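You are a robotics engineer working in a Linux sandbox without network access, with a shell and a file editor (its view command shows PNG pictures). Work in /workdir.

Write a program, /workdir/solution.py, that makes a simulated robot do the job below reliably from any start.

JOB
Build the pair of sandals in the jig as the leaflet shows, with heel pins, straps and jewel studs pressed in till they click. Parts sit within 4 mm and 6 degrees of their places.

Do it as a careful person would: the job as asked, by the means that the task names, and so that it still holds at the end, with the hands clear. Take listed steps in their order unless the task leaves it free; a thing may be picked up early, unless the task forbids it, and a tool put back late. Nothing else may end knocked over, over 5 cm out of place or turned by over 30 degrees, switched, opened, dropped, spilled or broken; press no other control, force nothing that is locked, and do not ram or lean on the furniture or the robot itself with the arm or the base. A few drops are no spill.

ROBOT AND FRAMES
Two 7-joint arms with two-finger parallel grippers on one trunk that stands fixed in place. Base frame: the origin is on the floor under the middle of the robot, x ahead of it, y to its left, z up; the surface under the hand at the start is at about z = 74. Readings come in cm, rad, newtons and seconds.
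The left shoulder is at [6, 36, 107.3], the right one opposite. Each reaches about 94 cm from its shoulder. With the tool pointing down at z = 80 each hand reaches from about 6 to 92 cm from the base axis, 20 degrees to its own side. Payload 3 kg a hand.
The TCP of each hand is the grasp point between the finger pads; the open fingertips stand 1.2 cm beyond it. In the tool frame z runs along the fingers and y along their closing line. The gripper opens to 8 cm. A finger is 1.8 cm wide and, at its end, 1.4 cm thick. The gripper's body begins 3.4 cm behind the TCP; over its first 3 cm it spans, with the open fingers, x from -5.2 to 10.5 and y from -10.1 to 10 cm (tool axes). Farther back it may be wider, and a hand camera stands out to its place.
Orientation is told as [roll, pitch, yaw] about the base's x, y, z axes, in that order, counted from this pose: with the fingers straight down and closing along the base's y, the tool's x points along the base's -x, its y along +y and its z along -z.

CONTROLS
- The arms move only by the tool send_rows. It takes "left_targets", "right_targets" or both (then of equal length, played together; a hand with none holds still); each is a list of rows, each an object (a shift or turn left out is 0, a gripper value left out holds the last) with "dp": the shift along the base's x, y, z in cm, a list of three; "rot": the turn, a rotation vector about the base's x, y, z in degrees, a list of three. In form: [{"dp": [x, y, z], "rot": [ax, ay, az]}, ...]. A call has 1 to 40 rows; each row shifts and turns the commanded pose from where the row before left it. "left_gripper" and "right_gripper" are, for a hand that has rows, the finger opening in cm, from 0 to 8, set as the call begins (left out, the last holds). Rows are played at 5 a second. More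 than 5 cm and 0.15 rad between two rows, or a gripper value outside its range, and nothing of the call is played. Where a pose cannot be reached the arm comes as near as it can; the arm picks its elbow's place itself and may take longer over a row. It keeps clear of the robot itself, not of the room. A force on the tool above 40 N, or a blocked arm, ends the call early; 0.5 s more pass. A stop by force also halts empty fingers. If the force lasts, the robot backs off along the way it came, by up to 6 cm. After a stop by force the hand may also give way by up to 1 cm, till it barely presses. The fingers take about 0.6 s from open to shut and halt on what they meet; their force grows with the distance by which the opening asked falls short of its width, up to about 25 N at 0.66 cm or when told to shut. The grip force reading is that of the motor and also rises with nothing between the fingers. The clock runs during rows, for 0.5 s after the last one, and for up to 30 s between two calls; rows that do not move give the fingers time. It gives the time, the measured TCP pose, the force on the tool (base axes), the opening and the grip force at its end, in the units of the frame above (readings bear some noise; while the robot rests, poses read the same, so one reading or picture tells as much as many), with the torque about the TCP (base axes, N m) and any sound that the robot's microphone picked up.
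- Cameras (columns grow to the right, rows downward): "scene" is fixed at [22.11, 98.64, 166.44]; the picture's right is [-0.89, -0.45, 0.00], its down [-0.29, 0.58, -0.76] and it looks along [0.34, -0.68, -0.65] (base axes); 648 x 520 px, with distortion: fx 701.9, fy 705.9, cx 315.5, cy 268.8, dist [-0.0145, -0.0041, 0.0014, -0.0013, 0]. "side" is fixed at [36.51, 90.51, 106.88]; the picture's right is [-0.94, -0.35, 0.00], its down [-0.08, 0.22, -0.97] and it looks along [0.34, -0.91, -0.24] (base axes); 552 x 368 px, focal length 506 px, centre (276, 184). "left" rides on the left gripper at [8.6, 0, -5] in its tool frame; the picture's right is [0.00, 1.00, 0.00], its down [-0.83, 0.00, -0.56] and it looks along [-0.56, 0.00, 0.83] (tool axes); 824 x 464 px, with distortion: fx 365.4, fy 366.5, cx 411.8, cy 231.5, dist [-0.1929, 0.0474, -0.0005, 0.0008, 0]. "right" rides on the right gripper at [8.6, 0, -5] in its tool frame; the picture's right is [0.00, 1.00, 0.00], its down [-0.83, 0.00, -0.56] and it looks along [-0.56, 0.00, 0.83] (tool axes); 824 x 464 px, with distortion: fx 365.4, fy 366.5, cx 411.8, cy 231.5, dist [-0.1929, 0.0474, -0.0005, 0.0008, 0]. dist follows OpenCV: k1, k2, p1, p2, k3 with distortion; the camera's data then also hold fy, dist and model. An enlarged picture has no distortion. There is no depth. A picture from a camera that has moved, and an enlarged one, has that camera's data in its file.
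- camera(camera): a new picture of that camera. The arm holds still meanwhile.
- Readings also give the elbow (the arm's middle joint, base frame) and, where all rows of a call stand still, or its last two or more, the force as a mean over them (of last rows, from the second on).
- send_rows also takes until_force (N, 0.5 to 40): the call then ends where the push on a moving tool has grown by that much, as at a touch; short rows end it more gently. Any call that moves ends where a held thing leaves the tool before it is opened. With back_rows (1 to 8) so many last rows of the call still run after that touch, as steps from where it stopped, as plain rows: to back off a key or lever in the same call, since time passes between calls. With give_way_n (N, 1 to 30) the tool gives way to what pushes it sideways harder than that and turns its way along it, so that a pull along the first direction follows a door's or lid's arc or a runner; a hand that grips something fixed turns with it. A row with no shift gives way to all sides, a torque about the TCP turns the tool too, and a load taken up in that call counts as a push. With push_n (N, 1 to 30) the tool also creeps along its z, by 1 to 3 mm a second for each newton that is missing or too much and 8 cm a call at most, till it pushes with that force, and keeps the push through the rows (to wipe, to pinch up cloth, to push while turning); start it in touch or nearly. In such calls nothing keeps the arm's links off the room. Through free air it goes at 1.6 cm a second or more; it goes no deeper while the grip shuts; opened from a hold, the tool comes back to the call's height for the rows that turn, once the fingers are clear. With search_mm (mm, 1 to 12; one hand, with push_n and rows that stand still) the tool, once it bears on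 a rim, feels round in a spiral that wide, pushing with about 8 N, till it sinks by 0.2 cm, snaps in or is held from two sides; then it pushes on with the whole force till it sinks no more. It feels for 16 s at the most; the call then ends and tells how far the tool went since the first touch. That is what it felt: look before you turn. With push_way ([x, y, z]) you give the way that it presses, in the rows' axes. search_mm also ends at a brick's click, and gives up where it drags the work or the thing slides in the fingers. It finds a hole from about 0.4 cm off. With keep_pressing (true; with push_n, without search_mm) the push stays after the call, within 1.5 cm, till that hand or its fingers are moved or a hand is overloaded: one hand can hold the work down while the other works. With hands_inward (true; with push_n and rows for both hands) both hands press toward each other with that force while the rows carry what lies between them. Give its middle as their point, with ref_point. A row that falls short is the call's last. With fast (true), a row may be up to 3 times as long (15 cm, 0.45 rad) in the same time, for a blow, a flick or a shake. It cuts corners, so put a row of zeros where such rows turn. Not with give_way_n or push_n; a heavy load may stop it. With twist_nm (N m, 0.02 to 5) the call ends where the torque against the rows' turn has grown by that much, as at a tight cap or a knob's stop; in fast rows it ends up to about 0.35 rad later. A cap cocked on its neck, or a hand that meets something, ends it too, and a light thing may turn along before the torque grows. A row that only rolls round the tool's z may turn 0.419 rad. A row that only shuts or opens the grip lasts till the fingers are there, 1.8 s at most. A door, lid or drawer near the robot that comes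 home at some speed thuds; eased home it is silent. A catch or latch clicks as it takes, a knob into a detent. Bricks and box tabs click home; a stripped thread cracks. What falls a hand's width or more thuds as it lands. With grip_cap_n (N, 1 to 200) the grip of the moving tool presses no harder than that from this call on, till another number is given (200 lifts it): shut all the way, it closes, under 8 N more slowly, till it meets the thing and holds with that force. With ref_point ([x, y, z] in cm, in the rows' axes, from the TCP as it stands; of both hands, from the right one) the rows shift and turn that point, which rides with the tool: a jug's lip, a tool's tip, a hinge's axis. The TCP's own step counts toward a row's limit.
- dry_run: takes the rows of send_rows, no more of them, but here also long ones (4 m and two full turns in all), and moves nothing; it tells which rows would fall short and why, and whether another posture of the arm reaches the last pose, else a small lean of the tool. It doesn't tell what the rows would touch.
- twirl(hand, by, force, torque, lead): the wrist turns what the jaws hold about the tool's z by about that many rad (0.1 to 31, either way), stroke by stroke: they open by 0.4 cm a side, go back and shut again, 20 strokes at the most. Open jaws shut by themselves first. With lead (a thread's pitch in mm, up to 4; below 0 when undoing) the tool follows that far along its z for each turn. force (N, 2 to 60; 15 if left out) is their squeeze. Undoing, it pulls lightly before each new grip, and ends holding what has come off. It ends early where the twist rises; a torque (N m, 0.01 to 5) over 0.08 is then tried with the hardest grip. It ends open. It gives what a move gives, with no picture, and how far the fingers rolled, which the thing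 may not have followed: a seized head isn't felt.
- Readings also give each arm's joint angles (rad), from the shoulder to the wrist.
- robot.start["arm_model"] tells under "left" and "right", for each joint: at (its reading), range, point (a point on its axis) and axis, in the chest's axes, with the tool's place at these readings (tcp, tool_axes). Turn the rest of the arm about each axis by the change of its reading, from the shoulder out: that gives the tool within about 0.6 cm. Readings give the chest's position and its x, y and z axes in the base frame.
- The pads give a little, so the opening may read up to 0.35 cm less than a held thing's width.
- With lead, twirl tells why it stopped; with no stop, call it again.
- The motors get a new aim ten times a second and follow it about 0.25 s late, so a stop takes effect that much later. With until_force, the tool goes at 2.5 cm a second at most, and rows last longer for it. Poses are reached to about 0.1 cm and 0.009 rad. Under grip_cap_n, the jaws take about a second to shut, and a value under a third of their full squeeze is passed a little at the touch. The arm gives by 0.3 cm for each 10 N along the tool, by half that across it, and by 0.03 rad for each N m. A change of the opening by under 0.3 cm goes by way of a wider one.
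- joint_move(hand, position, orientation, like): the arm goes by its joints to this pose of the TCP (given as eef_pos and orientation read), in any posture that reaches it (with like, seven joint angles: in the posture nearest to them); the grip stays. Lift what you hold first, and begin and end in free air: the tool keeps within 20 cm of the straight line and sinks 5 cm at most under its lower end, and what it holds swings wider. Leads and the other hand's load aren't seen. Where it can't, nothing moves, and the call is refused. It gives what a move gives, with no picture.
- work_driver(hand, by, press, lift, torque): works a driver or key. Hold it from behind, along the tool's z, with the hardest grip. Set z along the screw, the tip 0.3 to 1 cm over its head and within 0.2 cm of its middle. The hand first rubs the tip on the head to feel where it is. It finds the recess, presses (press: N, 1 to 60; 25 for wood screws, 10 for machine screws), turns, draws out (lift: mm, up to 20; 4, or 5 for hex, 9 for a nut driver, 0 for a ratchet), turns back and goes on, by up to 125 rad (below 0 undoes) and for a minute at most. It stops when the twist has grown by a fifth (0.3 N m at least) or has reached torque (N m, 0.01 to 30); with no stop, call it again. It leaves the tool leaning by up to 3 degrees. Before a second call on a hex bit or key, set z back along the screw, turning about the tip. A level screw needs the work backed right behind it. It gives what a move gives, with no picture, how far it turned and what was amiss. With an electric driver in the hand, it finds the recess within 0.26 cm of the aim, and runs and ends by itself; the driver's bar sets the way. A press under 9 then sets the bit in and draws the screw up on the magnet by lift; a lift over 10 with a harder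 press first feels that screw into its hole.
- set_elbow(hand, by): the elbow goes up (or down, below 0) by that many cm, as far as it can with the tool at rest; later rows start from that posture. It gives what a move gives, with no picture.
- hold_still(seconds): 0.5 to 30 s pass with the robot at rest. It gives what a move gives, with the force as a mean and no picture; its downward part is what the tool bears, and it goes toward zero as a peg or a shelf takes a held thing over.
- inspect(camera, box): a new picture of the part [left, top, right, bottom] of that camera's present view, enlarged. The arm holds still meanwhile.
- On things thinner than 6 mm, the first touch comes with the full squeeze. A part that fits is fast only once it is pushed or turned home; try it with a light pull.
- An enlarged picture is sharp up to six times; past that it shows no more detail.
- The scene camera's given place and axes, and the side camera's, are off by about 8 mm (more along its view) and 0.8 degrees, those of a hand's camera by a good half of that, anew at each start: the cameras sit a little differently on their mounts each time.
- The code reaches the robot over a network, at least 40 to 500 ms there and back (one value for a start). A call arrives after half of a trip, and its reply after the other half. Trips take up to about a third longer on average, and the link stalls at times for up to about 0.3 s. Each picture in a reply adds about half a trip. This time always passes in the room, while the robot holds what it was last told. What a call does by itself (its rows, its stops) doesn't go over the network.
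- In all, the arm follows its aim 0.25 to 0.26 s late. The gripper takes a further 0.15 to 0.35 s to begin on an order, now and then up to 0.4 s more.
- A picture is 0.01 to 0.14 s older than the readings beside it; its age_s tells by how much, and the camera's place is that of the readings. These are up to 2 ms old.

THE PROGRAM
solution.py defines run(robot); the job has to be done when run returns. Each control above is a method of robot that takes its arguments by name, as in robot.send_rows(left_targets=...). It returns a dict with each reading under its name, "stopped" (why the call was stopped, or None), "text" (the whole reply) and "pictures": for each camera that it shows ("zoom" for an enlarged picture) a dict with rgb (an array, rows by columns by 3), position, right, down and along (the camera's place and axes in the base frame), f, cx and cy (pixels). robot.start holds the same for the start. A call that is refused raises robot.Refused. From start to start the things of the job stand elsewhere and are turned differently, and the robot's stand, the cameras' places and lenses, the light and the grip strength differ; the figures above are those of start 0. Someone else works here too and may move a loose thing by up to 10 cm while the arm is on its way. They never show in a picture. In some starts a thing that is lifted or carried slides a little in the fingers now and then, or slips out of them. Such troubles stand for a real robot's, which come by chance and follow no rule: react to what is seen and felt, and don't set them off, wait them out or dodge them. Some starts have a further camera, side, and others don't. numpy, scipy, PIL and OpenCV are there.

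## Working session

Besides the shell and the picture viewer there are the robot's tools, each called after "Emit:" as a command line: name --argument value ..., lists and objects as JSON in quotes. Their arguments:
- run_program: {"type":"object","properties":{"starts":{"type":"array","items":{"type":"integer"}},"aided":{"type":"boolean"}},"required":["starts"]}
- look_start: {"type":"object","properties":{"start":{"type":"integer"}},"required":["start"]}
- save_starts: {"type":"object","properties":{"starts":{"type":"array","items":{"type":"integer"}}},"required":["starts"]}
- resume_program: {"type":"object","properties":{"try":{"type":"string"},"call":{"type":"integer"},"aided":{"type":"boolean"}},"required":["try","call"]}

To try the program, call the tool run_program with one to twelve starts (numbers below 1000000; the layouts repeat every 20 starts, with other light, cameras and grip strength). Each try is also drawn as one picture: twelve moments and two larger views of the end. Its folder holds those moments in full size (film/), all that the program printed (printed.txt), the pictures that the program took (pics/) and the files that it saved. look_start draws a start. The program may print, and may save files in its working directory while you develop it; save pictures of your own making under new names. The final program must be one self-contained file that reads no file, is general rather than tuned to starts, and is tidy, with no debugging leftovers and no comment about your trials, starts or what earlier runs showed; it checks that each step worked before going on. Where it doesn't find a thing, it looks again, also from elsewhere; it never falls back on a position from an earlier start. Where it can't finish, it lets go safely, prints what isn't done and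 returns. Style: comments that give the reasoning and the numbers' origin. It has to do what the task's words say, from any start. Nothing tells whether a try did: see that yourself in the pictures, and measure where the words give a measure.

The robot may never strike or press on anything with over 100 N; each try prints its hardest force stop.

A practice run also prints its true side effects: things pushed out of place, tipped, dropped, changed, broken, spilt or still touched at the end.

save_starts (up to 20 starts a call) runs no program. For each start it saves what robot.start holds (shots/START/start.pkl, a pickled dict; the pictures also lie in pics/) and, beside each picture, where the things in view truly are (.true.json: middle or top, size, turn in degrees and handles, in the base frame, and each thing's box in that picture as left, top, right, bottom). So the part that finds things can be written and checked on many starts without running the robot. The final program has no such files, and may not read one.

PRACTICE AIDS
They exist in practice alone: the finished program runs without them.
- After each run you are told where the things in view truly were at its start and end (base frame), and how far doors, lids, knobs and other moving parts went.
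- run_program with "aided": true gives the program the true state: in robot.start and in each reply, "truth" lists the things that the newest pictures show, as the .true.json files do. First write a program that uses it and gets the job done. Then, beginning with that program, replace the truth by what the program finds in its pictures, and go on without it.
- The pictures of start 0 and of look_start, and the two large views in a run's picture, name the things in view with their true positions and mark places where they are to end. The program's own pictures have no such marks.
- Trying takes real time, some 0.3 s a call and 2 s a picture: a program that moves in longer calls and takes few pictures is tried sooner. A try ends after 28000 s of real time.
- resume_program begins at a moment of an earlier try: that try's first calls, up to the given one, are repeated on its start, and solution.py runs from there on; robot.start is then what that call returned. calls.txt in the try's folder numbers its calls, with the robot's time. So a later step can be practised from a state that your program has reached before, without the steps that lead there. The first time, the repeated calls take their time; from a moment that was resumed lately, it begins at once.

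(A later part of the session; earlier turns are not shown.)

```bash
cd /workdir; cat src/f_plan.py
```

```text
# ---------------------------------------------------------------- ways to hold a part

def on_arch(x, height, y=0):
    return np.array([x, y, arch_height(x) + height])


def plate_pinches(side, thickness, inset):
    middle = thickness / 2
    return [(on_arch(1.7, middle), Y, 5.57 - 2 * inset, 0), (on_arch(0.2, middle), Y, 5.54 - 2 * inset, 0.5),
            (on_arch(6.2, middle, 0.52 * side), turn(Z, 4 * side) @ Y, 5.4 - 2 * inset, 1.5)] + [
        (on_arch(x, middle, y * side), Z, thickness, 2) for x, y in ((-2.1, 0), (13.8, 3.1), (13.8, -3.1))]


def strap_pinches(name):
    arch, band = ARCH[name], BAND[name]
    shoulders = [((0, side * (y - 0.1), z), X, band, 1.2) for y, z in (arch[:4] + arch[1:] - [0, 0.15]) / 2 for side in (1, -1)]
    legs = [((band / 2 - 0.5, side * (arch[1, 0] - 0.15), arch[1, 1]), Y, 0.3, 2) for side in (1, -1)]
    return [((0, 0, arch[1, 1]), Y, 2 * arch[1, 0], 0), ((0, 0, arch[-1, 1] - 0.13), X, band, 0.5),
            ((band / 2 - 0.5, 0, arch[-1, 1] - 0.13), Z, 0.25, 1.5)] + shoulders + legs


def rim_pinches(outline, z, cost):
    """Across a roundish outline at any heading; friction holds it best where the two contacts lie most nearly opposite."""
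    pinches = []
    for axis in (turn(Z, heading) @ X for heading in (0, 22, 45, 68, 90, 112, 135, 158)):
        extent = outline @ axis[:2]
        a, b = (outline[np.abs(extent - end) < 0.02].mean(axis=0) for end in (extent.min(), extent.max()))
        pinches.append(((*(a + b) / 2, z), axis, np.ptp(extent), cost + angle(b - a, axis[:2]) / 15))
    return pinches


def peg_pinches(z, cost):
    """Across both pegs, or on one of them from any side."""
    return [((0, 0, z), X, 3.0, cost)] + [((x, 0, z + 0.1), turn(Z, side * heading) @ Y, 0.6, cost + 1.5)
                                          for x, side in ((-1.2, 1), (1.2, -1)) for heading in (-50, -25, 0, 25, 50)]


# Pairs of faces or edges that lie opposite each other: the point between them, the closing line, the
# width, and a cost that is higher where the hold is less sure.
PINCHES = {
    "heel tip": rim_pinches(heel_outline(1, 1), 0.36, 0.4) + peg_pinches(1.25, 0) + [((0, 1.15, 0.3), Z, 0.6, 2)],
    "heel": rim_pinches(heel_outline(1.18, 1.42), 3.3, 0) + peg_pinches(3.9, 1) + [
        ((0, 0, 0.9), Y, 4.0, 2), ((0, 1.2, 1.7), Z, 3.4, 2)],
    "left sole": plate_pinches(1, 0.6, 0), "right sole": plate_pinches(-1, 0.6, 0),
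    "left footbed": plate_pinches(1, 0.5, 0.05), "right footbed": plate_pinches(-1, 0.5, 0.05),
    "shank": [(on_arch(x, 0.08), Y, 1.5, cost) for x, cost in ((1.8, 0), (0, 0.3), (-1.3, 0.8), (3.3, 0.8), (4.9, 1), (7.2, 1.2))] + [
        (on_arch(x, 0.08, y), axis, 0.16, 1.2) for x, axis in ((-0.8, Z), (4.9, turn(Y, 32) @ Z), (7.2, turn(Y, 32) @ Z))
        for y in (-0.2, 0.2)],
    "pin": [((0, 0, 0.16), Y, 3.38, 0), ((0, 0, -1.9), Y, 0.5, 0.8), ((0, 0, -3.2), Y, 0.5, 1.2), ((1.2, 0, 0.21), Z, 0.42, 1.2)],
    "tall strap": strap_pinches("tall strap"), "low strap": strap_pinches("low strap"),
    "stud": [((0, 0, 0.3), Y, 2.0, 0), ((0, 0, -0.35), Y, 0.44, 1.5), ((0, 0, 0.22), Z, 1.61, 2)],
}
# Where on the pad a pinch may lie (tool x, z), with its cost: the grooves cross at z = 0.38, the pad ends at 1.25.
PAD_SPOTS = ((0, 0.38, 0), (0, 0.75, 0.1), (0, 0.95, 0.25), (0, 1.1, 0.55), (0.5, 0.9, 0.7), (-0.5, 0.9, 0.7))
# Left between a pad and the part on the way in: a few times the error of the part's measured place, or less where
# there is no room. The hand comes in along its fingers for the last few cm.
GAP, TIGHT, RUN_IN = 0.5, 0.22, 2.5

Hold = collections.namedtuple("Hold", "cost arm number grip width opening tool joints square")
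Plan = collections.namedtuple("Plan", "cost pick put meeting")


def inside(solids, points, margin):
    """Which points lie in one of these convex solids, or within a margin of it."""
    hit = np.zeros(points.shape[:-1], bool)
    for solid in solids:
        corners = solid.reshape(-1, 3)
        near = np.ones_like(hit)
        for values, low, high in zip(np.moveaxis(points, -1, 0), corners.min(axis=0), corners.max(axis=0)):
            near &= (values > low - margin) & (values < high + margin)
        if near.any():
            planes = ConvexHull(corners).equations
            hit[near] |= (points[near] @ planes[:, :3].T + planes[:, 3]).max(axis=1) < margin
    return hit


def clashes(points, widths):
    """For a part's points in many tool frames: whether it is in the way of the hand, shut on it or coming in open."""
    beyond = np.where([False, True, False], np.abs(points) - widths[:, None, None] / 2, points)
    which, near = np.nonzero((np.abs(beyond[..., 0]) < 1.3) & (beyond[..., 1] > 0) & (beyond[..., 2] < 1.5))
    beyond, gaps = beyond[which, near], np.minimum(GAP, 4 - widths[which, None] / 2)
    hit = inside([PAD, BACKING, SHAFT], beyond - 0.1 * Y, 0)
    hit |= inside([PAD, BACKING, SHAFT], beyond - gaps * Y + np.multiply.outer([0, 1, RUN_IN], Z)[:, None], 0.15).any(axis=0)
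    return inside(BODY, points, 0.25).any(axis=1) | (np.bincount(which[hit], minlength=len(points)) > 0)


class Grips:
    """All the ways to hold one kind of part: each pinch from every side from which the hand gets at it.

    Where the hand can't be set square to any pinch, it may be skewed by up to 28 degrees, which rubber pads still
    hold; each number above 0 draws other skews. A skewed grip may turn the part square to the pads as they close,
    so each is kept with that outcome too.
    """

    def __init__(self, name, draw=0):
        self.shape, found, skewed = SHAPES[name], [], draw > 0
        ways = 137.5 * np.arange(12 * draw, 12 * draw + 12)       # the golden angle spreads them evenly
        skews = [turn(turn(Y, way) @ X, 28 * (n / 12) ** 0.5) for n, way in enumerate(ways, 1)] if skewed else [np.eye(3)]
        sample = np.float32(self.shape.points[::1 + len(self.shape.points) // 600])
        leverage = max(1, self.shape.radius / 4)        # a long part's weight wrings it out of the pads' tips
        for point, axis, width, cost in PINCHES[name]:
            first = -Z if abs(axis[2]) < 0.5 else unit(np.cross(axis, Y))
            flips = (1, -1) if self.shape.symmetry == 1 or point[1] or axis[2] else (1,)       # else a spin does the same
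            turns = np.repeat(np.arange(0, 360, 9) + 3.4 * draw % 9, len(flips))
            sides = np.array([pose(point, turn(axis, degrees) @ np.c_[np.cross(flip * axis, first), flip * axis, first])
                              for degrees, flip in zip(turns, itertools.cycle(flips))])
            for skew, (x, z, extra) in itertools.product(skews, PAD_SPOTS[2 * skewed:]):
                squares, tools = sides @ pose((-x, 0, -z)), sides @ pose(rotation=skew) @ pose((-x, 0, -z))
                points, widths = placed(np.float32(np.linalg.inv(tools)), sample), np.full(len(tools), width)
                if skewed:      # the pads meet whatever of the part stands out farthest between them
                    between = (np.abs(points[..., 0]) < 0.88) & (np.abs(points[..., 1]) < width / 2 + 0.9) & (np.abs(points[..., 2] - 0.38) < 0.87)
                    low, high = (way * np.where(between, way * points[..., 1], 0).max(axis=1) for way in (-1, 1))
                    widths, middles = np.maximum(high - low, width), (low + high)[:, None] / 2
                    points[..., 1] -= middles
                    tools[:, :3, 3] += middles * tools[:, :3, 1]
                costs = cost + extra * leverage + 0.15 * (turns % 90 > 0) + angle(skew[1], Y) / 15
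                found += itertools.compress(zip(tools, widths, costs, squares), ~clashes(points, widths) & (widths < 7.5))
        self.tools, self.widths, self.costs, self.squares = (np.array(column) for column in zip(*found))

    def only(self, load):
        """Just the grip that a hand really has on its load."""
        other = copy.copy(self)
        other.tools = other.squares = inverse(load.at)[None]
        other.widths, other.costs = np.array([load.width]), np.zeros(1)
        return other

    def holds(self, at, ground, arms, lifts=(0,), among=None, upright=1.0):
        """For each arm and grip, the cheapest way to have the hand on a part in this pose.

        The part may be held up to a lift above that pose. A leaning hand costs more, by the factor
        upright, and so does a tight spot.
        """
        if self.shape.symmetry == ROUND:       # so that one of the spins has the closing line level
            at = at @ pose(rotation=turn(Z, np.degrees(np.arctan2(at[2, 1], at[2, 0])) * (abs(at[2, 2]) < 0.999)))
        among = np.arange(len(self.tools)) if among is None else among
        parts = np.array([at @ spin for spin in spins(self.shape)])
        tools, numbers = (parts[:, None] @ self.tools[among]).reshape(-1, 4, 4), np.tile(among, len(parts))
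        lean, roll = angle(tools[:, :3, 2], -Z), np.abs(90 - angle(tools[:, :3, 1], Z))
        costs = upright * ((lean / 45) ** 2 + (roll / 25) ** 2)
        room = np.where((lean < 70) & (roll < 50) & np.any([arm.may_reach(tools) for arm in arms], axis=0), np.inf, -np.inf)
        for gap, back in ((TIGHT, 0), (0, 0), (TIGHT, RUN_IN / 2), (TIGHT, RUN_IN)):
            left = room >= -max(lifts)
            tools, numbers, costs = tools[left], numbers[left], costs[left]
            room = np.minimum(room[left], headroom(ground, tools @ pose(-back * Z), self.widths[numbers] + 2 * gap))
        lift = np.r_[lifts, 0][np.searchsorted(lifts, -room)]
        tools, numbers, costs, lift = (column[room >= -max(lifts)] for column in (tools, numbers, costs, lift))
        tools[:, 2, 3] += lift
        wide = np.minimum(self.widths[numbers] + 2 * GAP, 8)
        tight = np.minimum(finger_room(ground, tools, wide, 0.2), finger_room(ground, tools @ pose(-1.5 * Z), wide, 0.2)) < -0.01
        openings = np.where(tight, self.widths[numbers] + 2 * TIGHT, wide)
        costs += 0.8 * tight + 0.5 * (lift - lifts[0]) / max(*lifts, 0.1)
        for margin, cost in ((0.35, 0.8), (0.7, 0.4), (1.2, 0.2)):
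            costs += cost * (headroom(ground, tools, openings, margin) < -0.01)
        result = {}
        for arm in arms if len(tools) else []:
            joints, strain = arm.solve(tools, ground)
            total = costs + strain
            for i in np.argsort(-total):
                if np.isfinite(total[i]):
                    n = numbers[i]
                    result[arm, n] = Hold(total[i], arm, n, self.tools[n], self.widths[n], openings[i], tools[i], joints[i],
                                          self.squares[n])
        return result

    def cheapest(self, holds, arm, most):
        """An arm's cheapest holds; of grips that differ only in the spot on the pad, two are enough."""
        kept = []
        for hold in sorted((h for h in holds.values() if h.arm is arm), key=lambda h: h.cost + self.costs[h.number]):
            alike = [k for k in kept if np.allclose(k.grip[:3, :3], hold.grip[:3, :3]) and np.abs(k.grip - hold.grip).max() < 0.8]
            kept += [hold] * (len(alike) < 2)
            if len(kept) == most:
                break
        return kept

    def plans(self, picks, puts):
        """Plans in which one hand does it all; the less its wrist has to turn, the better."""
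        return [Plan(self.costs[pick.number] + pick.cost + put.cost + 0.1 * abs(pick.joints[6] - put.joints[6])
                     + 0.05 * abs(pick.joints[6] - pick.arm.read("joint angles")[6]), pick, put, None)
                for key, pick in picks.items() for put in [puts.get(key)] if put]

    def handovers(self, picks, puts, giver, taker, ground):
        """Plans in which one hand picks the part up and the other takes it over in the air."""
        takes = [(put, spin @ put.grip) for put in self.cheapest(puts, taker, 24) for spin in spins(self.shape, 45)]
        pairs = [(self.costs[pick.number] + pick.cost + self.costs[put.number] + put.cost
                  + (1 + pick.grip[:3, 2] @ grip[:3, 2]) / 2, pick, put._replace(grip=grip))
                 for pick in self.cheapest(picks, giver, 60) for put, grip in takes]
        plans = []
        for cost, pick, put in sorted(pairs, key=lambda pair: pair[0]):
            if len(plans) < 8 and hands_fit(pick, put):
                strain, meeting = best_meeting(pick, put, ground)
                plans += [Plan(cost + strain, pick, put, meeting)] * bool(np.isfinite(strain))
        return plans


grips_of = functools.lru_cache(None)(Grips)


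def hands_fit(one, other):
    """Whether two hands can be on one part at once, open and come away."""
    relative = inverse(one.grip) @ other.grip
    if one.grip[:3, 2] @ other.grip[:3, 2] > 0.2 or inside(BODY, apply(relative, BODY_POINTS), 1.5).any():
        return False
    finger = np.r_[PAD_POINTS, SHAFT_POINTS]
    for own, others in ((0, GAP), (0, 0), (GAP, 0)):
        fingers = apply(relative, np.vstack([(finger + (other.width / 2 + others) * Y) * [1, side, 1] for side in (1, -1)]))
        solids = finger_solids(one.width + 2 * own)
        for away in (np.zeros(3), 1.5 * (Z if own else -relative[:3, 2])):
            if inside(solids, fingers + away, 0.25).any() or inside(BODY, fingers + away, 0.8).any():
                return False
    return not inside(solids, apply(relative, BODY_POINTS), 0.8).any()


def best_meeting(one, other, ground):
    """The part's pose, low over the free strip before the jig, that strains the two arms least."""
    turns = Rotation.random(700, random_state=0).as_matrix()
    meetings = np.array([pose((-7, 0, height), rotation) for rotation in turns for height in (13, 19)])
    strain = 0.03 * meetings[:, 2, 3]
    for hold in (one, other):       # each hand comes from its own side, and not from below
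        along = (meetings @ hold.grip)[:, :3, 2]
        fine = (along[:, 2] < 0.25) & (along[:, 1] * SIDE[hold.arm.hand] < 0.2) & (along[:, 0] > -0.4)
        meetings, strain = meetings[fine], strain[fine]
    for hold in (one, other) * (len(meetings) > 0):
        tools = meetings @ hold.grip
        strain = strain + hold.arm.solve(tools, ground)[1] + 0.5 * (1 + tools[:, 2, 2])
        strain[np.minimum(headroom(ground, tools, 8, 1.5), headroom(ground, tools @ pose(-10 * Z), 8, 1.5)) < 1] = np.inf
    return min(zip(strain, meetings), key=lambda found: found[0], default=(np.inf, None))


# ---------------------------------------------------------------- where the parts belong

Step = collections.namedtuple("Step", "name support offset entry guide lifts")
# The leaflet's order. offset: the part's place on its support. entry: how far above it the two first touch.
# guide: how much deeper it has to go for the tapered pegs or tabs to be surely in their holes; let go there, it slides
# in by itself. lifts: from how high it may be let go, where the fingers can't go all the way. The pin is let go before
# it starts to rub, 2.85 cm up: from there on it would lift the whole stack if the hand gave way.
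STEPS = [
    Step("heel tip", None, (0, 0, 0), 0.3, 0.2, (0, 0.1, 0.18)),
    Step("heel", "heel tip", (0, 0, 0.6), 1.2, 0.22, (0,)),
    Step("{} sole", "heel", (0, 0, 3.4), 1.03, 0.2, (0, 0.2)),
    Step("shank", "{} sole", (0, 0, 0.4), 0.63, 0.3, (0.2, 0.3, 0.4, 0.5)),
    Step("{} footbed", "{} sole", (0, 0, 0.6), 0.45, 0.25, (0, 0.1, 0.2)),
    Step("pin", "{} footbed", (0, 0, 0.5), 4.73, 0.7, (3.15,)),
    Step("tall strap", "{} footbed", (SLOTS["tall strap"][0], 0, -3.5), 0.92, 0.2, (0, 0.2)),
    Step("low strap", "{} footbed", (SLOTS["low strap"][0], 0, -3.5), 0.92, 0.2, (0, 0.2)),
    Step("stud", "tall strap", (0, 0, 4.6), 0.58, 0.2, (0, 0.1)),
]
SNAPS = ("pin", "tall strap", "low strap", "stud")


class Seat:
    """The place of one part in one sandal, and the part that has been put there."""

    def __init__(self, step, side, seats):
        self.name, self.side, self.step, self.part = step.name.format(side), side, step, None
        self.earlier, self.usual = list(seats), None
        self.jig = pose()       # how the nest looks shifted from close by
        self.support = next((s for s in seats if s.side == side and s.name == str(step.support).format(side)), None)
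        self.nominal = (self.support.nominal if self.support else pose((0, NEST * SIDE[side], JIG_TOP))) @ pose(step.offset)

    def __str__(self):
        return f"{self.name} of the {self.side} sandal"

    def pose(self):
        """Level and at its own height, but shifted and turned with its support as that really lies."""
        if not self.support:
            return self.jig @ self.nominal
        x, y, _ = apply(self.support.part.at, self.step.offset)
        heading = twin(self.support.part.shape, self.support.part.at, self.nominal)[:, 0]
        if self.name.endswith("sole"):         # the toe goes between the jig's stops, 13 cm ahead
            heading = (13, self.nominal[1, 3] - y)
        return pose((x, y, self.nominal[2, 3]), turn(Z, np.degrees(np.arctan2(heading[1], heading[0]))))

    def usual_holds(self, bare, arms):
        """The best few holds with which it will be filled, once the parts before it are in place."""
        if self.usual is None:
            grips, ground = grips_of(self.name), bare.bearing([Part(seat.name, seat.nominal) for seat in self.earlier])
            holds = grips.holds(self.nominal, ground, arms, self.step.lifts, upright=3)
            self.usual = {(arm, hold.number): hold for arm in arms for hold in grips.cheapest(holds, arm, 40)}
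        return self.usual

    def is_next(self):
        return not self.part and (not self.support or self.support.part)

    def error(self, part):
        """How far a part's corners lie beside this seat at the most, and how far above it."""
        moved = apply(part.at, part.shape.hull) - apply(twin(part.shape, self.pose(), part.at), part.shape.hull)
        return np.linalg.norm(moved[:, :2], axis=1).max(), moved[:, 2].max()

    def takes(self, part):
        """Whether a part stands in this seat's holes, if not all the way down. A pin can't stand anywhere else."""
        beside, above = self.error(part)
        play = 1.2 if self.name == "pin" else 0.35 + 0.12 * above
        return part.name == self.name and beside < play and above < self.step.entry + 0.1


# ---------------------------------------------------------------- laying a part aside

# Bare table before the racks, for the left hand; those on the other side and before the jig come last.
STRIP = [(x, y) for ys in ((17, 24, 31, 38, 45, 10), (-17, -10, -24, 3, -4, -31)) for x in (-9, -13) for y in ys]
BARE_TABLE = Ground([])
SPARE = 3       # cm kept free round a part that is laid there, for the fingers that will fetch it


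def table_stances(part):
    """How a part may be laid down, with a cost: as nearly upright as it will rest, or as it lies now."""
    resting = STANCES[part.name][0 if stable(part.shape, -Z) else 1:]
    best = max(resting, key=lambda stance: stance[2, 2])
    same = max(resting, key=lambda stance: max((spin[:3, :3] @ stance[2]) @ part.at[2, :3] for spin in spins(part.shape)))
    return [(0, best)] + [(3, same)] * (same is not best)


def lying(shape, stance, heading, x, y):
    """The pose of a part that rests on the table in a stance, with its middle over a spot."""
    rotation = turn(Z, heading) @ stance
    middle = rotation @ shape.centre
    return pose((x - middle[0], y - middle[1], -(shape.hull @ rotation[2]).min()), rotation)


def table_spots(part, ground, hand):
    """For each stance and heading, a pose on the bare table on a hand's side, with its cost."""
    for (extra, stance), heading in itertools.product(table_stances(part), range(-150, 181, 30)):
        for number, (x, y) in enumerate(STRIP):
            at = lying(part.shape, stance, heading, x, y * SIDE[hand])
            points = apply(at, part.shape.points)
            if points[:, 0].min() > TABLE_EDGE + 2 and ground.at(points, SPARE).max() == 0:
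                yield extra + 0.02 * number, at
                break


# ---------------------------------------------------------------- shoving a part out of a corner

Shove = collections.namedtuple("Shove", "cost arm start travel opening")
# The shut fingers or one of the open ones: the opening, and the middle of the tip that shoves.
SHOVERS = ((0, (0, 0, FINGERTIP)), (8, (0, 4.6, FINGERTIP)))


def usable_turns(part, ground, arm, opening, fingertip):
    """Turns of the hand, drawn at random, with which the arm can get a fingertip down to a part."""
    random, count = np.random.default_rng(0), 100000
    tools = np.tile(np.eye(4), (count, 1, 1))
    tools[:, :3, :3] = Rotation.from_euler("ZYZ", random.random((count, 3)) * (360, 62, 360), degrees=True).as_matrix() @ TOOL_DOWN
    points = part.points()
    tools[:, :3, 3] = points[random.integers(len(points), size=count)] + Z - tools[:, :3, :3] @ fingertip
    tools = tools[arm.may_reach(tools)][:12000]
    tools = tools[room_under(ground, tools, BODY_POINTS, 0.1) > 0][:3000]
    return tools[np.isfinite(arm.solve(tools, ground)[1]), :3, :3] if len(tools) else []


def first_touches(part, way, ground, arm, turns, opening, fingertip):
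    """Poses, drawn at random, from which a fingertip meets a part within 3 cm of going one way, and their costs.

    The hand is as low as it can be. The less it leans, the lower it meets the part, and the nearer to its middle, the better.
    """
    random, count = np.random.default_rng(0), 8000
    tools = np.tile(np.eye(4), (count, 1, 1))
    tools[:, :3, :3] = turns[random.integers(len(turns), size=count)]
    middle = apply(part.at, part.shape.middle)
    back, beside = random.uniform(-1, 1.8 - ((part.points() - middle) @ way).min(), count), random.uniform(-1.6, 1.6, count)
    tools[:, :3, 3] = middle - np.outer(back, way) + np.outer(beside, np.cross(Z, way)) - tools[:, :3, :3] @ fingertip
    kept = np.nonzero(arm.may_reach(shifted(pose(), Z) @ tools))[0][:1500]
    tools, beside, alone = tools[kept], beside[kept], BARE_TABLE.bearing([part])
    tools[:, 2, 3] -= headroom(ground.bearing([part]), tools, opening, 0.1)
    bites = -np.array([finger_room(alone, pose(distance * way) @ tools, opening) for distance in (1, 2, 3)])
    height = (tools[:, :3, :3] @ fingertip + tools[:, :3, 3])[:, 2] - part.points()[:, 2].min()
    costs = (angle(tools[:, :3, 2], -Z) / 45) ** 2 + np.abs(beside) + height
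    fine = (bites.max(axis=0) > 0.4) & (height < 1.5)
    return tools[fine], costs[fine]


def ease_of_picking(part, at, ground, arms):
    """What it would cost to pick a part up from about this pose; the more ways there are, the better."""
    for grips in (grips_of(part.name, draw) for draw in (0, 1)):
        costs = [hold.cost + grips.costs[hold.number] for hold in grips.holds(at, ground, arms).values()]
        if costs:
            return np.median(sorted(costs)[:9]) + 4 / len(costs)
    return 20 + np.linalg.norm(at[:2, 3] - (STRIP[1][0], STRIP[1][1] * np.sign(at[1, 3])))      # at least nearer to the free strip


def shoves(part, ground, arms):
    """Ways to shove a part along what it lies on to a better place, best first."""
    found, points = [], part.points()
    shovers = [(arm, usable_turns(part, ground, arm, *shover), *shover) for arm in arms for shover in SHOVERS]
    for heading, (arm, turns, opening, fingertip) in itertools.product(range(0, 360, 20), shovers):
        way, tools = turn(Z, heading) @ X, None
        for distance in range(1, 12 * bool(len(turns))):
            moved = points + distance * way
            if (ground.at(moved, 0.1) > moved[:, 2] + 0.15).any() or moved[:, 0].min() < TABLE_EDGE + 4:
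                break
            if tools is None:
                tools, costs = first_touches(part, way, ground, arm, turns, opening, fingertip)
            free = headroom(ground, pose((distance + 1) * way) @ tools, opening, 0.1) > -0.02
            tools, costs = tools[free], costs[free]
            if distance in (3, 7, 11) and len(tools):
                total = costs + np.maximum(*(arm.solve(pose(d * way) @ tools, ground)[1] for d in (0, distance + 1)))
                total += 0.7 * (headroom(ground, tools, opening, 0.6) < -0.02) + 0.08 * distance
                found.append(Shove(total.min(), arm, tools[total.argmin()], (distance + 1) * way, opening))
    onward = functools.lru_cache(None)(lambda *travel: ease_of_picking(part, shifted(part.at, travel - unit(travel)), ground, arms))
    now = ease_of_picking(part, part.at, ground, arms)
    rated = [shove._replace(cost=shove.cost + onward(*shove.travel)) for shove in found
             if np.isfinite(shove.cost) and onward(*shove.travel) < now - 0.5]
    return sorted(rated, key=lambda shove: shove.cost)
```

```bash
cd /workdir; cat src/h_work.py
```

```text
# ---------------------------------------------------------------- handling a part

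JIG_SHAPE = Shape(JIG + STEEL, step=0.15)
HOVER = 1.6     # cm between a part and its support while the two are measured


def between_pads(part, tool, width):
    """Whether a part reaches at least 0.2 cm in between the pads; by less than that it slips out."""
    x, y, z = apply(inverse(tool), part.points()).T
    return ((np.abs(x) < 0.9) & (np.abs(y) < width / 2 + 0.3) & (z < FINGERTIP - 0.2)).any()


class Shifted(Trouble):
    def __init__(self, seat):
        super().__init__(f"the {seat} doesn't lie as it did")
        self.seat = seat


class Worker(Cell):
    """Picks parts up, passes them on, lays them aside, seats them and presses them home."""

    def __init__(self, robot):
        super().__init__(robot)
        self.seats = []
        for step, side in itertools.product(STEPS, HANDS):
            self.seats.append(Seat(step, side, self.seats))

    def table_holds(self, part, grips, ground, arm, among=None, lifts=(0, 0.1, 0.25)):
        """For each grip, the best way for an arm to lay a part on the table; what it then takes to seat it counts too."""
        usual, result = grips_of(part.name), {}
        seats = [seat.usual_holds(self.bench.bare, self.arms) for seat in self.seats if seat.name == part.name and not seat.part]
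        numbers = np.unique([number for puts in seats for _, number in puts]).astype(int)
        for cost, at in table_spots(part, ground, arm.hand):
            holds = grips.holds(at, ground, [arm], lifts, among)
            picks = usual.holds(at, ground, self.arms, among=numbers) if holds and len(numbers) else {}
            onward = min([plan.cost for puts in seats for plan in usual.plans(picks, puts)] + [7])
            for key, hold in holds.items():
                total = hold.cost + cost + 0.6 * onward
                if key not in result or total < result[key].cost:
                    result[key] = hold._replace(cost=total)
        return result

    def pick(self, part, hold):
        arm = hold.arm
        self.go(arm, shifted(hold.tool @ pose(-RUN_IN * Z), 3 * Z), hold.opening)
        tool = self.confirm(part, arm) @ hold.tool
        self.close_on(part, hold, tool)
        if arm.follow([shifted(arm.tool(), 2.2 * Z)], 0.5, until_force=15) and arm.tool()[2, 3] < tool[2, 3] + 1.5:
            self.let_go(arm, hold.opening)
            raise Trouble(f"the {part.name} is caught on something")
        view = arm.look(apply(arm.tool() @ arm.load.at, part.shape.hull))
        score = self.measure_load(arm, [view], inverse(hold.square) @ hold.grip)
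        if score < 0.35 or not between_pads(part, shifted(arm.tool(), 0.15 * arm.tool()[:3, 2]), hold.width):
            arm.feel(tool, TOUCH)
            self.let_go(arm, hold.opening)
            raise Trouble(f"the {part.name} isn't in the hand as it should be")

    def confirm(self, part, arm):
        """Checks from just above it that a part still lies as it did; returns the small shift in its reading."""
        view = arm.look(apply(part.at, part.shape.hull))
        blockers = self.bench.blockers(self.resting(part), part.centre())
        _, score, visible = fit(part.shape, part.at, [view], NARROWING[2:], slack(0.08, 1.5), blockers)
        reading = self.bench.read_again(part, part.views[:3] + [view])
        new = twin(part.shape, reading.at, part.at)
        if (score < 0.45 and visible > 0.4) or apart(part.shape, part.at, new) > 0.4:
            raise Trouble(f"the {part.name} doesn't lie as it did")
        change, part.at = new @ inverse(part.at), new
        return change

    def close_on(self, part, hold, tool):
        """Brings the open fingers round a part and shuts them. They may touch what it lies on."""
        arm = hold.arm
        arm.move([tool @ pose(-RUN_IN * Z)], 1.5)
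        if arm.feel(tool, TOUCH):
            short = max(apply(inverse(arm.tool()), tool[:3, 3])[2], 0)
            tool = tool @ pose(-(short + 0.03) * Z)
            if short > 0.4 or not between_pads(part, tool, hold.width):
                self.rise(arm, RUN_IN - short)
                raise Trouble(f"the hand met something on its way to the {part.name}")
        arm.settle(tool)
        arm.follow([], opening=0, rest=3)
        skew = angle(hold.grip[:3, 1], hold.square[:3, 1])        # a skewed part gets narrower if it turns square
        if not hold.width - 0.45 - skew / 25 < arm.read("opening") < hold.width + 0.3 + skew / 100:
            arm.follow([], opening=max(hold.opening, arm.read("opening") + 0.5), rest=3)
            self.rise(arm, RUN_IN)
            raise Trouble(f"the fingers didn't close on the {part.name} as they should")
        arm.load = Load(part, inverse(arm.tool()) @ part.at, arm.read("opening") + 0.1)

    def let_go(self, arm, opening):
        """Opens the fingers and takes them away; the part stays where the hand had it."""
        part = arm.load.part
        part.at, part.checks, arm.load = arm.tool() @ arm.load.at, 0, None
        part.doubt()
        arm.follow([], opening=max(opening, arm.read("opening") + 0.5), rest=3)
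        self.rise(arm, RUN_IN)

    def measure_load(self, arm, views, square=pose()):
        """Finds how a part really sits in the hand, and tells how much of its outline bears that out.

        If it isn't as expected it has turned square to the pads, slid along them or turned about the closing line.
        """
        part, tool = arm.load.part, arm.tool()
        blockers = self.bench.blockers(self.resting(), tool[:3, 3]) + [a.triangles() for a in self.arms]
        starts = [pose()] + [blend(pose(), square, 0.5), square] * (not np.allclose(square, pose()))
        slips = [pose(rotation=turn(Y, degrees)) for degrees in (7, -7, 15, -15, 30, -30)]
        slips += [pose(shift) for shift in (0.8 * Z, 0.8 * X, -0.8 * X, -0.8 * Z)]
        known, best = slack((0.4, 0.15, 0.4), (4, 10, 4), tool[:3, :3]), None
        for number, slip in enumerate(starts + slips, 1):
            found = fit(part.shape, tool @ slip @ arm.load.at, views, NARROWING[1:], known, blockers, tool[:3, 3])
            if best is None or found[1] > best[1] + 0.05:
                best = found
            if best[1] > SEEN and number >= len(starts):
                break
        if best[1] > 0.35:
            part.at = twin(part.shape, best[0], tool @ arm.load.at)
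            arm.load = arm.load._replace(at=inverse(tool) @ part.at)
        return best[1]

    def lay_down(self, arm):
        """Lowers the held part till it touches the bare table, or till the fingers all but do, and lets go."""
        arm.follow([], rest=2)      # shows whether the part is still there
        part, ground = arm.load.part, self.ground()
        grips = grips_of(part.name).only(arm.load)
        holds = self.table_holds(part, grips, ground, arm, lifts=(0, 0.1, 0.25, 0.5, 1, 2))
        if holds:
            tool = min(holds.values(), key=lambda hold: hold.cost).tool
        else:       # no stance suits the way it is held, so it goes down as it hangs
            spots = [(x, y * SIDE[arm.hand], 0) for x, y in STRIP]
            tools = np.array([pose(spot, arm.tool()[:3, :3]) for spot in spots])
            points = placed(tools, apply(arm.load.at, part.shape.points))
            tool = tools[(ground.at(points, SPARE).max(axis=1) + (points[..., 0].min(axis=1) < TABLE_EDGE + 2)).argmin()]
        opening, points = min(arm.load.width + 2 * GAP, 8), apply(tool @ arm.load.at, part.shape.points)
        room = headroom(ground, tool[None], opening)[0] - 0.15      # the arm may end that much too low
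        tool = shifted(tool, -Z * min((points[:, 2] - ground.at(points, 0)).min(), room))
        self.go(arm, shifted(tool, 2 * Z))
        arm.feel(tool, 3)
        self.let_go(arm, opening)
        level = settled(part.name, part.at, self.ground(part))
        part.at, part.laid = part.at if level is None else level, part.laid + 1

    def shove(self, part, shove):
        """Shoves a part along with a fingertip; where it ends is only roughly known."""
        arm, way = shove.arm, unit(shove.travel)
        self.go(arm, shifted(shove.start, 3 * Z), shove.opening)
        part.doubt()
        if arm.feel(shove.start, TOUCH) and arm.misses(shove.start) > 0.4:
            self.rise(arm, 1)
            raise Trouble(f"the hand met something on its way to the {part.name}")
        start = arm.tool()
        arm.follow([shifted(start, shove.travel + 0.05 * Z)], 0.3, until_force=8)
        part.at = shifted(part.at, way * max((arm.tool() - start)[:3, 3] @ way - 1, 0))
        arm.move([shifted(arm.tool(), 0.2 * Z - 0.5 * way), shifted(arm.tool(), 4 * Z - 0.5 * way)], 1)

    def pass_on(self, plan):
        """One hand holds the part out, and the other takes it."""
        giver, taker, part = plan.pick.arm, plan.put.arm, plan.pick.arm.load.part
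        self.park(taker)
        self.go(giver, twin(part.shape, plan.meeting, plan.meeting @ plan.pick.grip @ giver.load.at) @ inverse(giver.load.at))
        take = plan.meeting @ plan.put.grip
        self.approach(taker, take @ pose(-6 * Z), plan.put.opening)
        try:
            hull = apply(giver.tool() @ giver.load.at, part.shape.hull)
            if self.measure_load(giver, [arm.look(hull) for arm in self.arms]) < 0.4:
                raise Trouble(f"the {part.name} isn't in the hand as it should be")
            self.close_on(part, plan.put, twin(part.shape, part.at, plan.meeting) @ plan.put.grip)
        except Trouble:
            taker.move([take @ pose(-14 * Z)], 2)
            raise
        giver.load = None
        giver.follow([], opening=plan.pick.width + 2 * GAP, rest=3)
        giver.move([giver.tool() @ pose(-3 * Z)], 1)
        giver.move([giver.tool() @ pose(-9 * Z)])
        self.park(giver)
        if self.measure_load(taker, [taker.look(apply(part.at, part.shape.hull))]) < 0.35:
            raise Trouble(f"the {part.name} isn't in the hand as it should be")

    def approach(self, arm, goal, opening):
        """Goes to a pose close to the other hand, the last stretch along the fingers."""
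        path = arm.route(goal @ pose(-9 * Z), self.ground(), self.other(arm).tool())
        if not path:
            raise Trouble(f"there is no clear way for the {arm.hand} hand")
        arm.move(path + [goal], opening=opening)

    def aim(self, seat, hold, height):
        """The tool's pose that has the held part so high over its seat."""
        load = hold.arm.load
        return shifted(twin(load.part.shape, seat.pose(), hold.tool @ load.at), height * Z) @ inverse(load.at)

    def least_height(self, seat, hold):
        """How near to its seat the hand can bring a part, as it now holds it, and still open."""
        tool, load = self.aim(seat, hold, 0), hold.arm.load
        if not hold.arm.may_reach(tool[None])[0]:
            raise Trouble(f"the {hold.arm.hand} arm can't reach the seat as it holds the {load.part.name}")
        room = min(headroom(self.ground(), tool[None], opening)[0] for opening in (load.width, hold.opening))
        if -room > seat.step.lifts[-1] + 0.16:
            raise Trouble(f"the fingers would be in the way of the {load.part.name}")
        return max(seat.step.lifts[0], -room - 0.04)

    def surroundings(self, seat):
        """The support's edges within 5 cm of a seat."""
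        edges = apply(seat.support.part.at, seat.support.part.shape.edge) if seat.support else JIG_SHAPE.edge
        return edges[np.linalg.norm(edges - seat.nominal[:3, 3], axis=1) < 5]

    def watch(self, arm, seat, part):
        """Has the other hand's camera look at a part and its seat, crosswise to this hand's own camera."""
        wanted = np.r_[apply(part.at, part.shape.edge[::1 + len(part.shape.edge) // 300]), self.surroundings(seat)[::2] + 0.05 * Z]
        blockers = self.bench.blockers(self.resting(part), part.centre()) + [arm.triangles()]
        self.take_vantage(self.other(arm), wanted, blockers, [(arm.tool() @ CAMERA)[:3, 3]], (32, 40), (45, 57, 68), (1, 1, 0))

    def measure_both(self, seat, arm):
        """Measures a part and its support in the same two pictures, so that the cameras' errors cancel."""
        part, support = arm.load.part, seat.support.part if seat.support else None
        part.at = arm.tool() @ arm.load.at
        focus = np.r_[apply(part.at, part.shape.hull), self.surroundings(seat)]
        views = [a.look(focus, 0.7) for a in self.arms]
        if self.measure_load(arm, views) < 0.4:
            raise Trouble(f"the {part.name} isn't in the hand as it should be")
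        blockers = self.bench.blockers(self.resting(support), seat.nominal[:3, 3]) + [a.triangles() for a in self.arms]
        blockers.append(part.triangles())
        if support:
            at, score, _ = fit(support.shape, support.at, views, NARROWING[2:], slack(0.12, (0.3, 0.3, 1.5)), blockers,
                               seat.nominal[:3, 3])
            if score < 0.35:
                raise Shifted(seat.support)
            support.at = at
        else:
            seat.jig = fit(JIG_SHAPE, pose(), views, NARROWING[3:], slack(0.06, 0.05), blockers[1:], seat.nominal[:3, 3])[0]
        return views

    def insert(self, seat, hold):
        """Lines the held part up over its seat and lowers it in.

        Once it is in its holes it is never drawn back: it would lift what it sticks in.
        """
        arm, part, step = hold.arm, hold.arm.load.part, seat.step
        self.least_height(seat, hold)
        self.go(arm, self.aim(seat, hold, step.entry + HOVER))
        part.at, self.link.clicks = arm.tool() @ arm.load.at, 0
        self.watch(arm, seat, part)
        stuck = None
        for _ in range(5):
            try:
                self.measure_both(seat, arm)
            except Shifted:
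                if stuck is not None:       # the support has come up with it
                    arm.feel(stuck, TOUCH)
                    self.let_go(arm, hold.opening)
                raise
            lift = self.least_height(seat, hold)
            above, ready = (self.aim(seat, hold, step.entry + height) for height in (HOVER, 0.3))
            if arm.misses(above) > 0.5:
                arm.move([above], 1)
                continue
            arm.move([ready], 0.5, until_force=TOUCH)
            arm.settle(ready)
            arm.follow([self.aim(seat, hold, lift - 0.04)], 0.12, until_force=TOUCH)
            if (arm.tool() @ arm.load.at - seat.pose())[2, 3] < max(lift + 0.2, step.entry - step.guide):
                return self.let_go(arm, hold.opening)
            stuck = arm.tool()
            arm.move([above], 0.6)
        raise Trouble(f"the {part.name} won't go in")

    def inspect_seat(self, seat, part):
        """Reads a part in its seat anew, as both cameras see it."""
        views = [arm.look(apply(part.at, part.shape.hull), 1.5) for arm in self.arms]
        blockers = self.bench.blockers(self.resting(part), part.centre()) + [arm.triangles() for arm in self.arms]
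        place = twin(part.shape, seat.pose(), part.at)
        at, score, _ = max((fit(part.shape, start, views, NARROWING[1:], slack(0.3, 3), blockers)
                            for start in (place, blend(place, part.at, 0.5), part.at)), key=lambda found: found[1])
        if score < 0.45 or painted(part.shape, at, views, blockers) < 0.35:
            raise Trouble(f"the {part.name} isn't in its place")
        part.at, part.views = twin(part.shape, at, place), views

    def press(self, arm, seat, part, forces):
        """Presses on a part's middle with the shut fingers, harder by steps till it clicks."""
        crown = part.shape.skin[np.hypot(*part.shape.skin[:, :2].T) < 0.6, 2].max()
        top, ground = apply(part.at, crown * Z), self.ground(part)
        home = np.r_[top[:2], seat.nominal[2, 3] + crown + FINGERTIP]
        tools = np.array([pose(home, turn(Z, heading) @ TOOL_DOWN) for heading in range(-165, 181, 15)])
        joints, strain = arm.solve(tools, ground)
        cost = strain + 0.3 * np.abs(joints - arm.read("joint angles")).max(axis=1)
        cost += 10 * (headroom(ground, tools, 0, 0.3) < 0.1) + 10 * (hands_gap(tools, self.other(arm).tool()) < 2)
        tool = tools[cost.argmin()]
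        above = shifted(tool, Z * (part.points()[:, 2].max() + FINGERTIP + 0.7 - home[2]))
        self.go(arm, shifted(above, 1.5 * Z), 0)
        arm.move([above], 1)
        arm.follow([shifted(tool, -0.3 * Z)], 0.2, until_force=TOUCH)
        for force in forces:
            arm.follow([], rest=10, push_n=force)
            if self.link.clicks:
                break
        arm.move([shifted(arm.tool(), 4.5 * Z)], 1.5)
        arm.follow([], opening=8, rest=2)
        self.watch(arm, seat, part)
```

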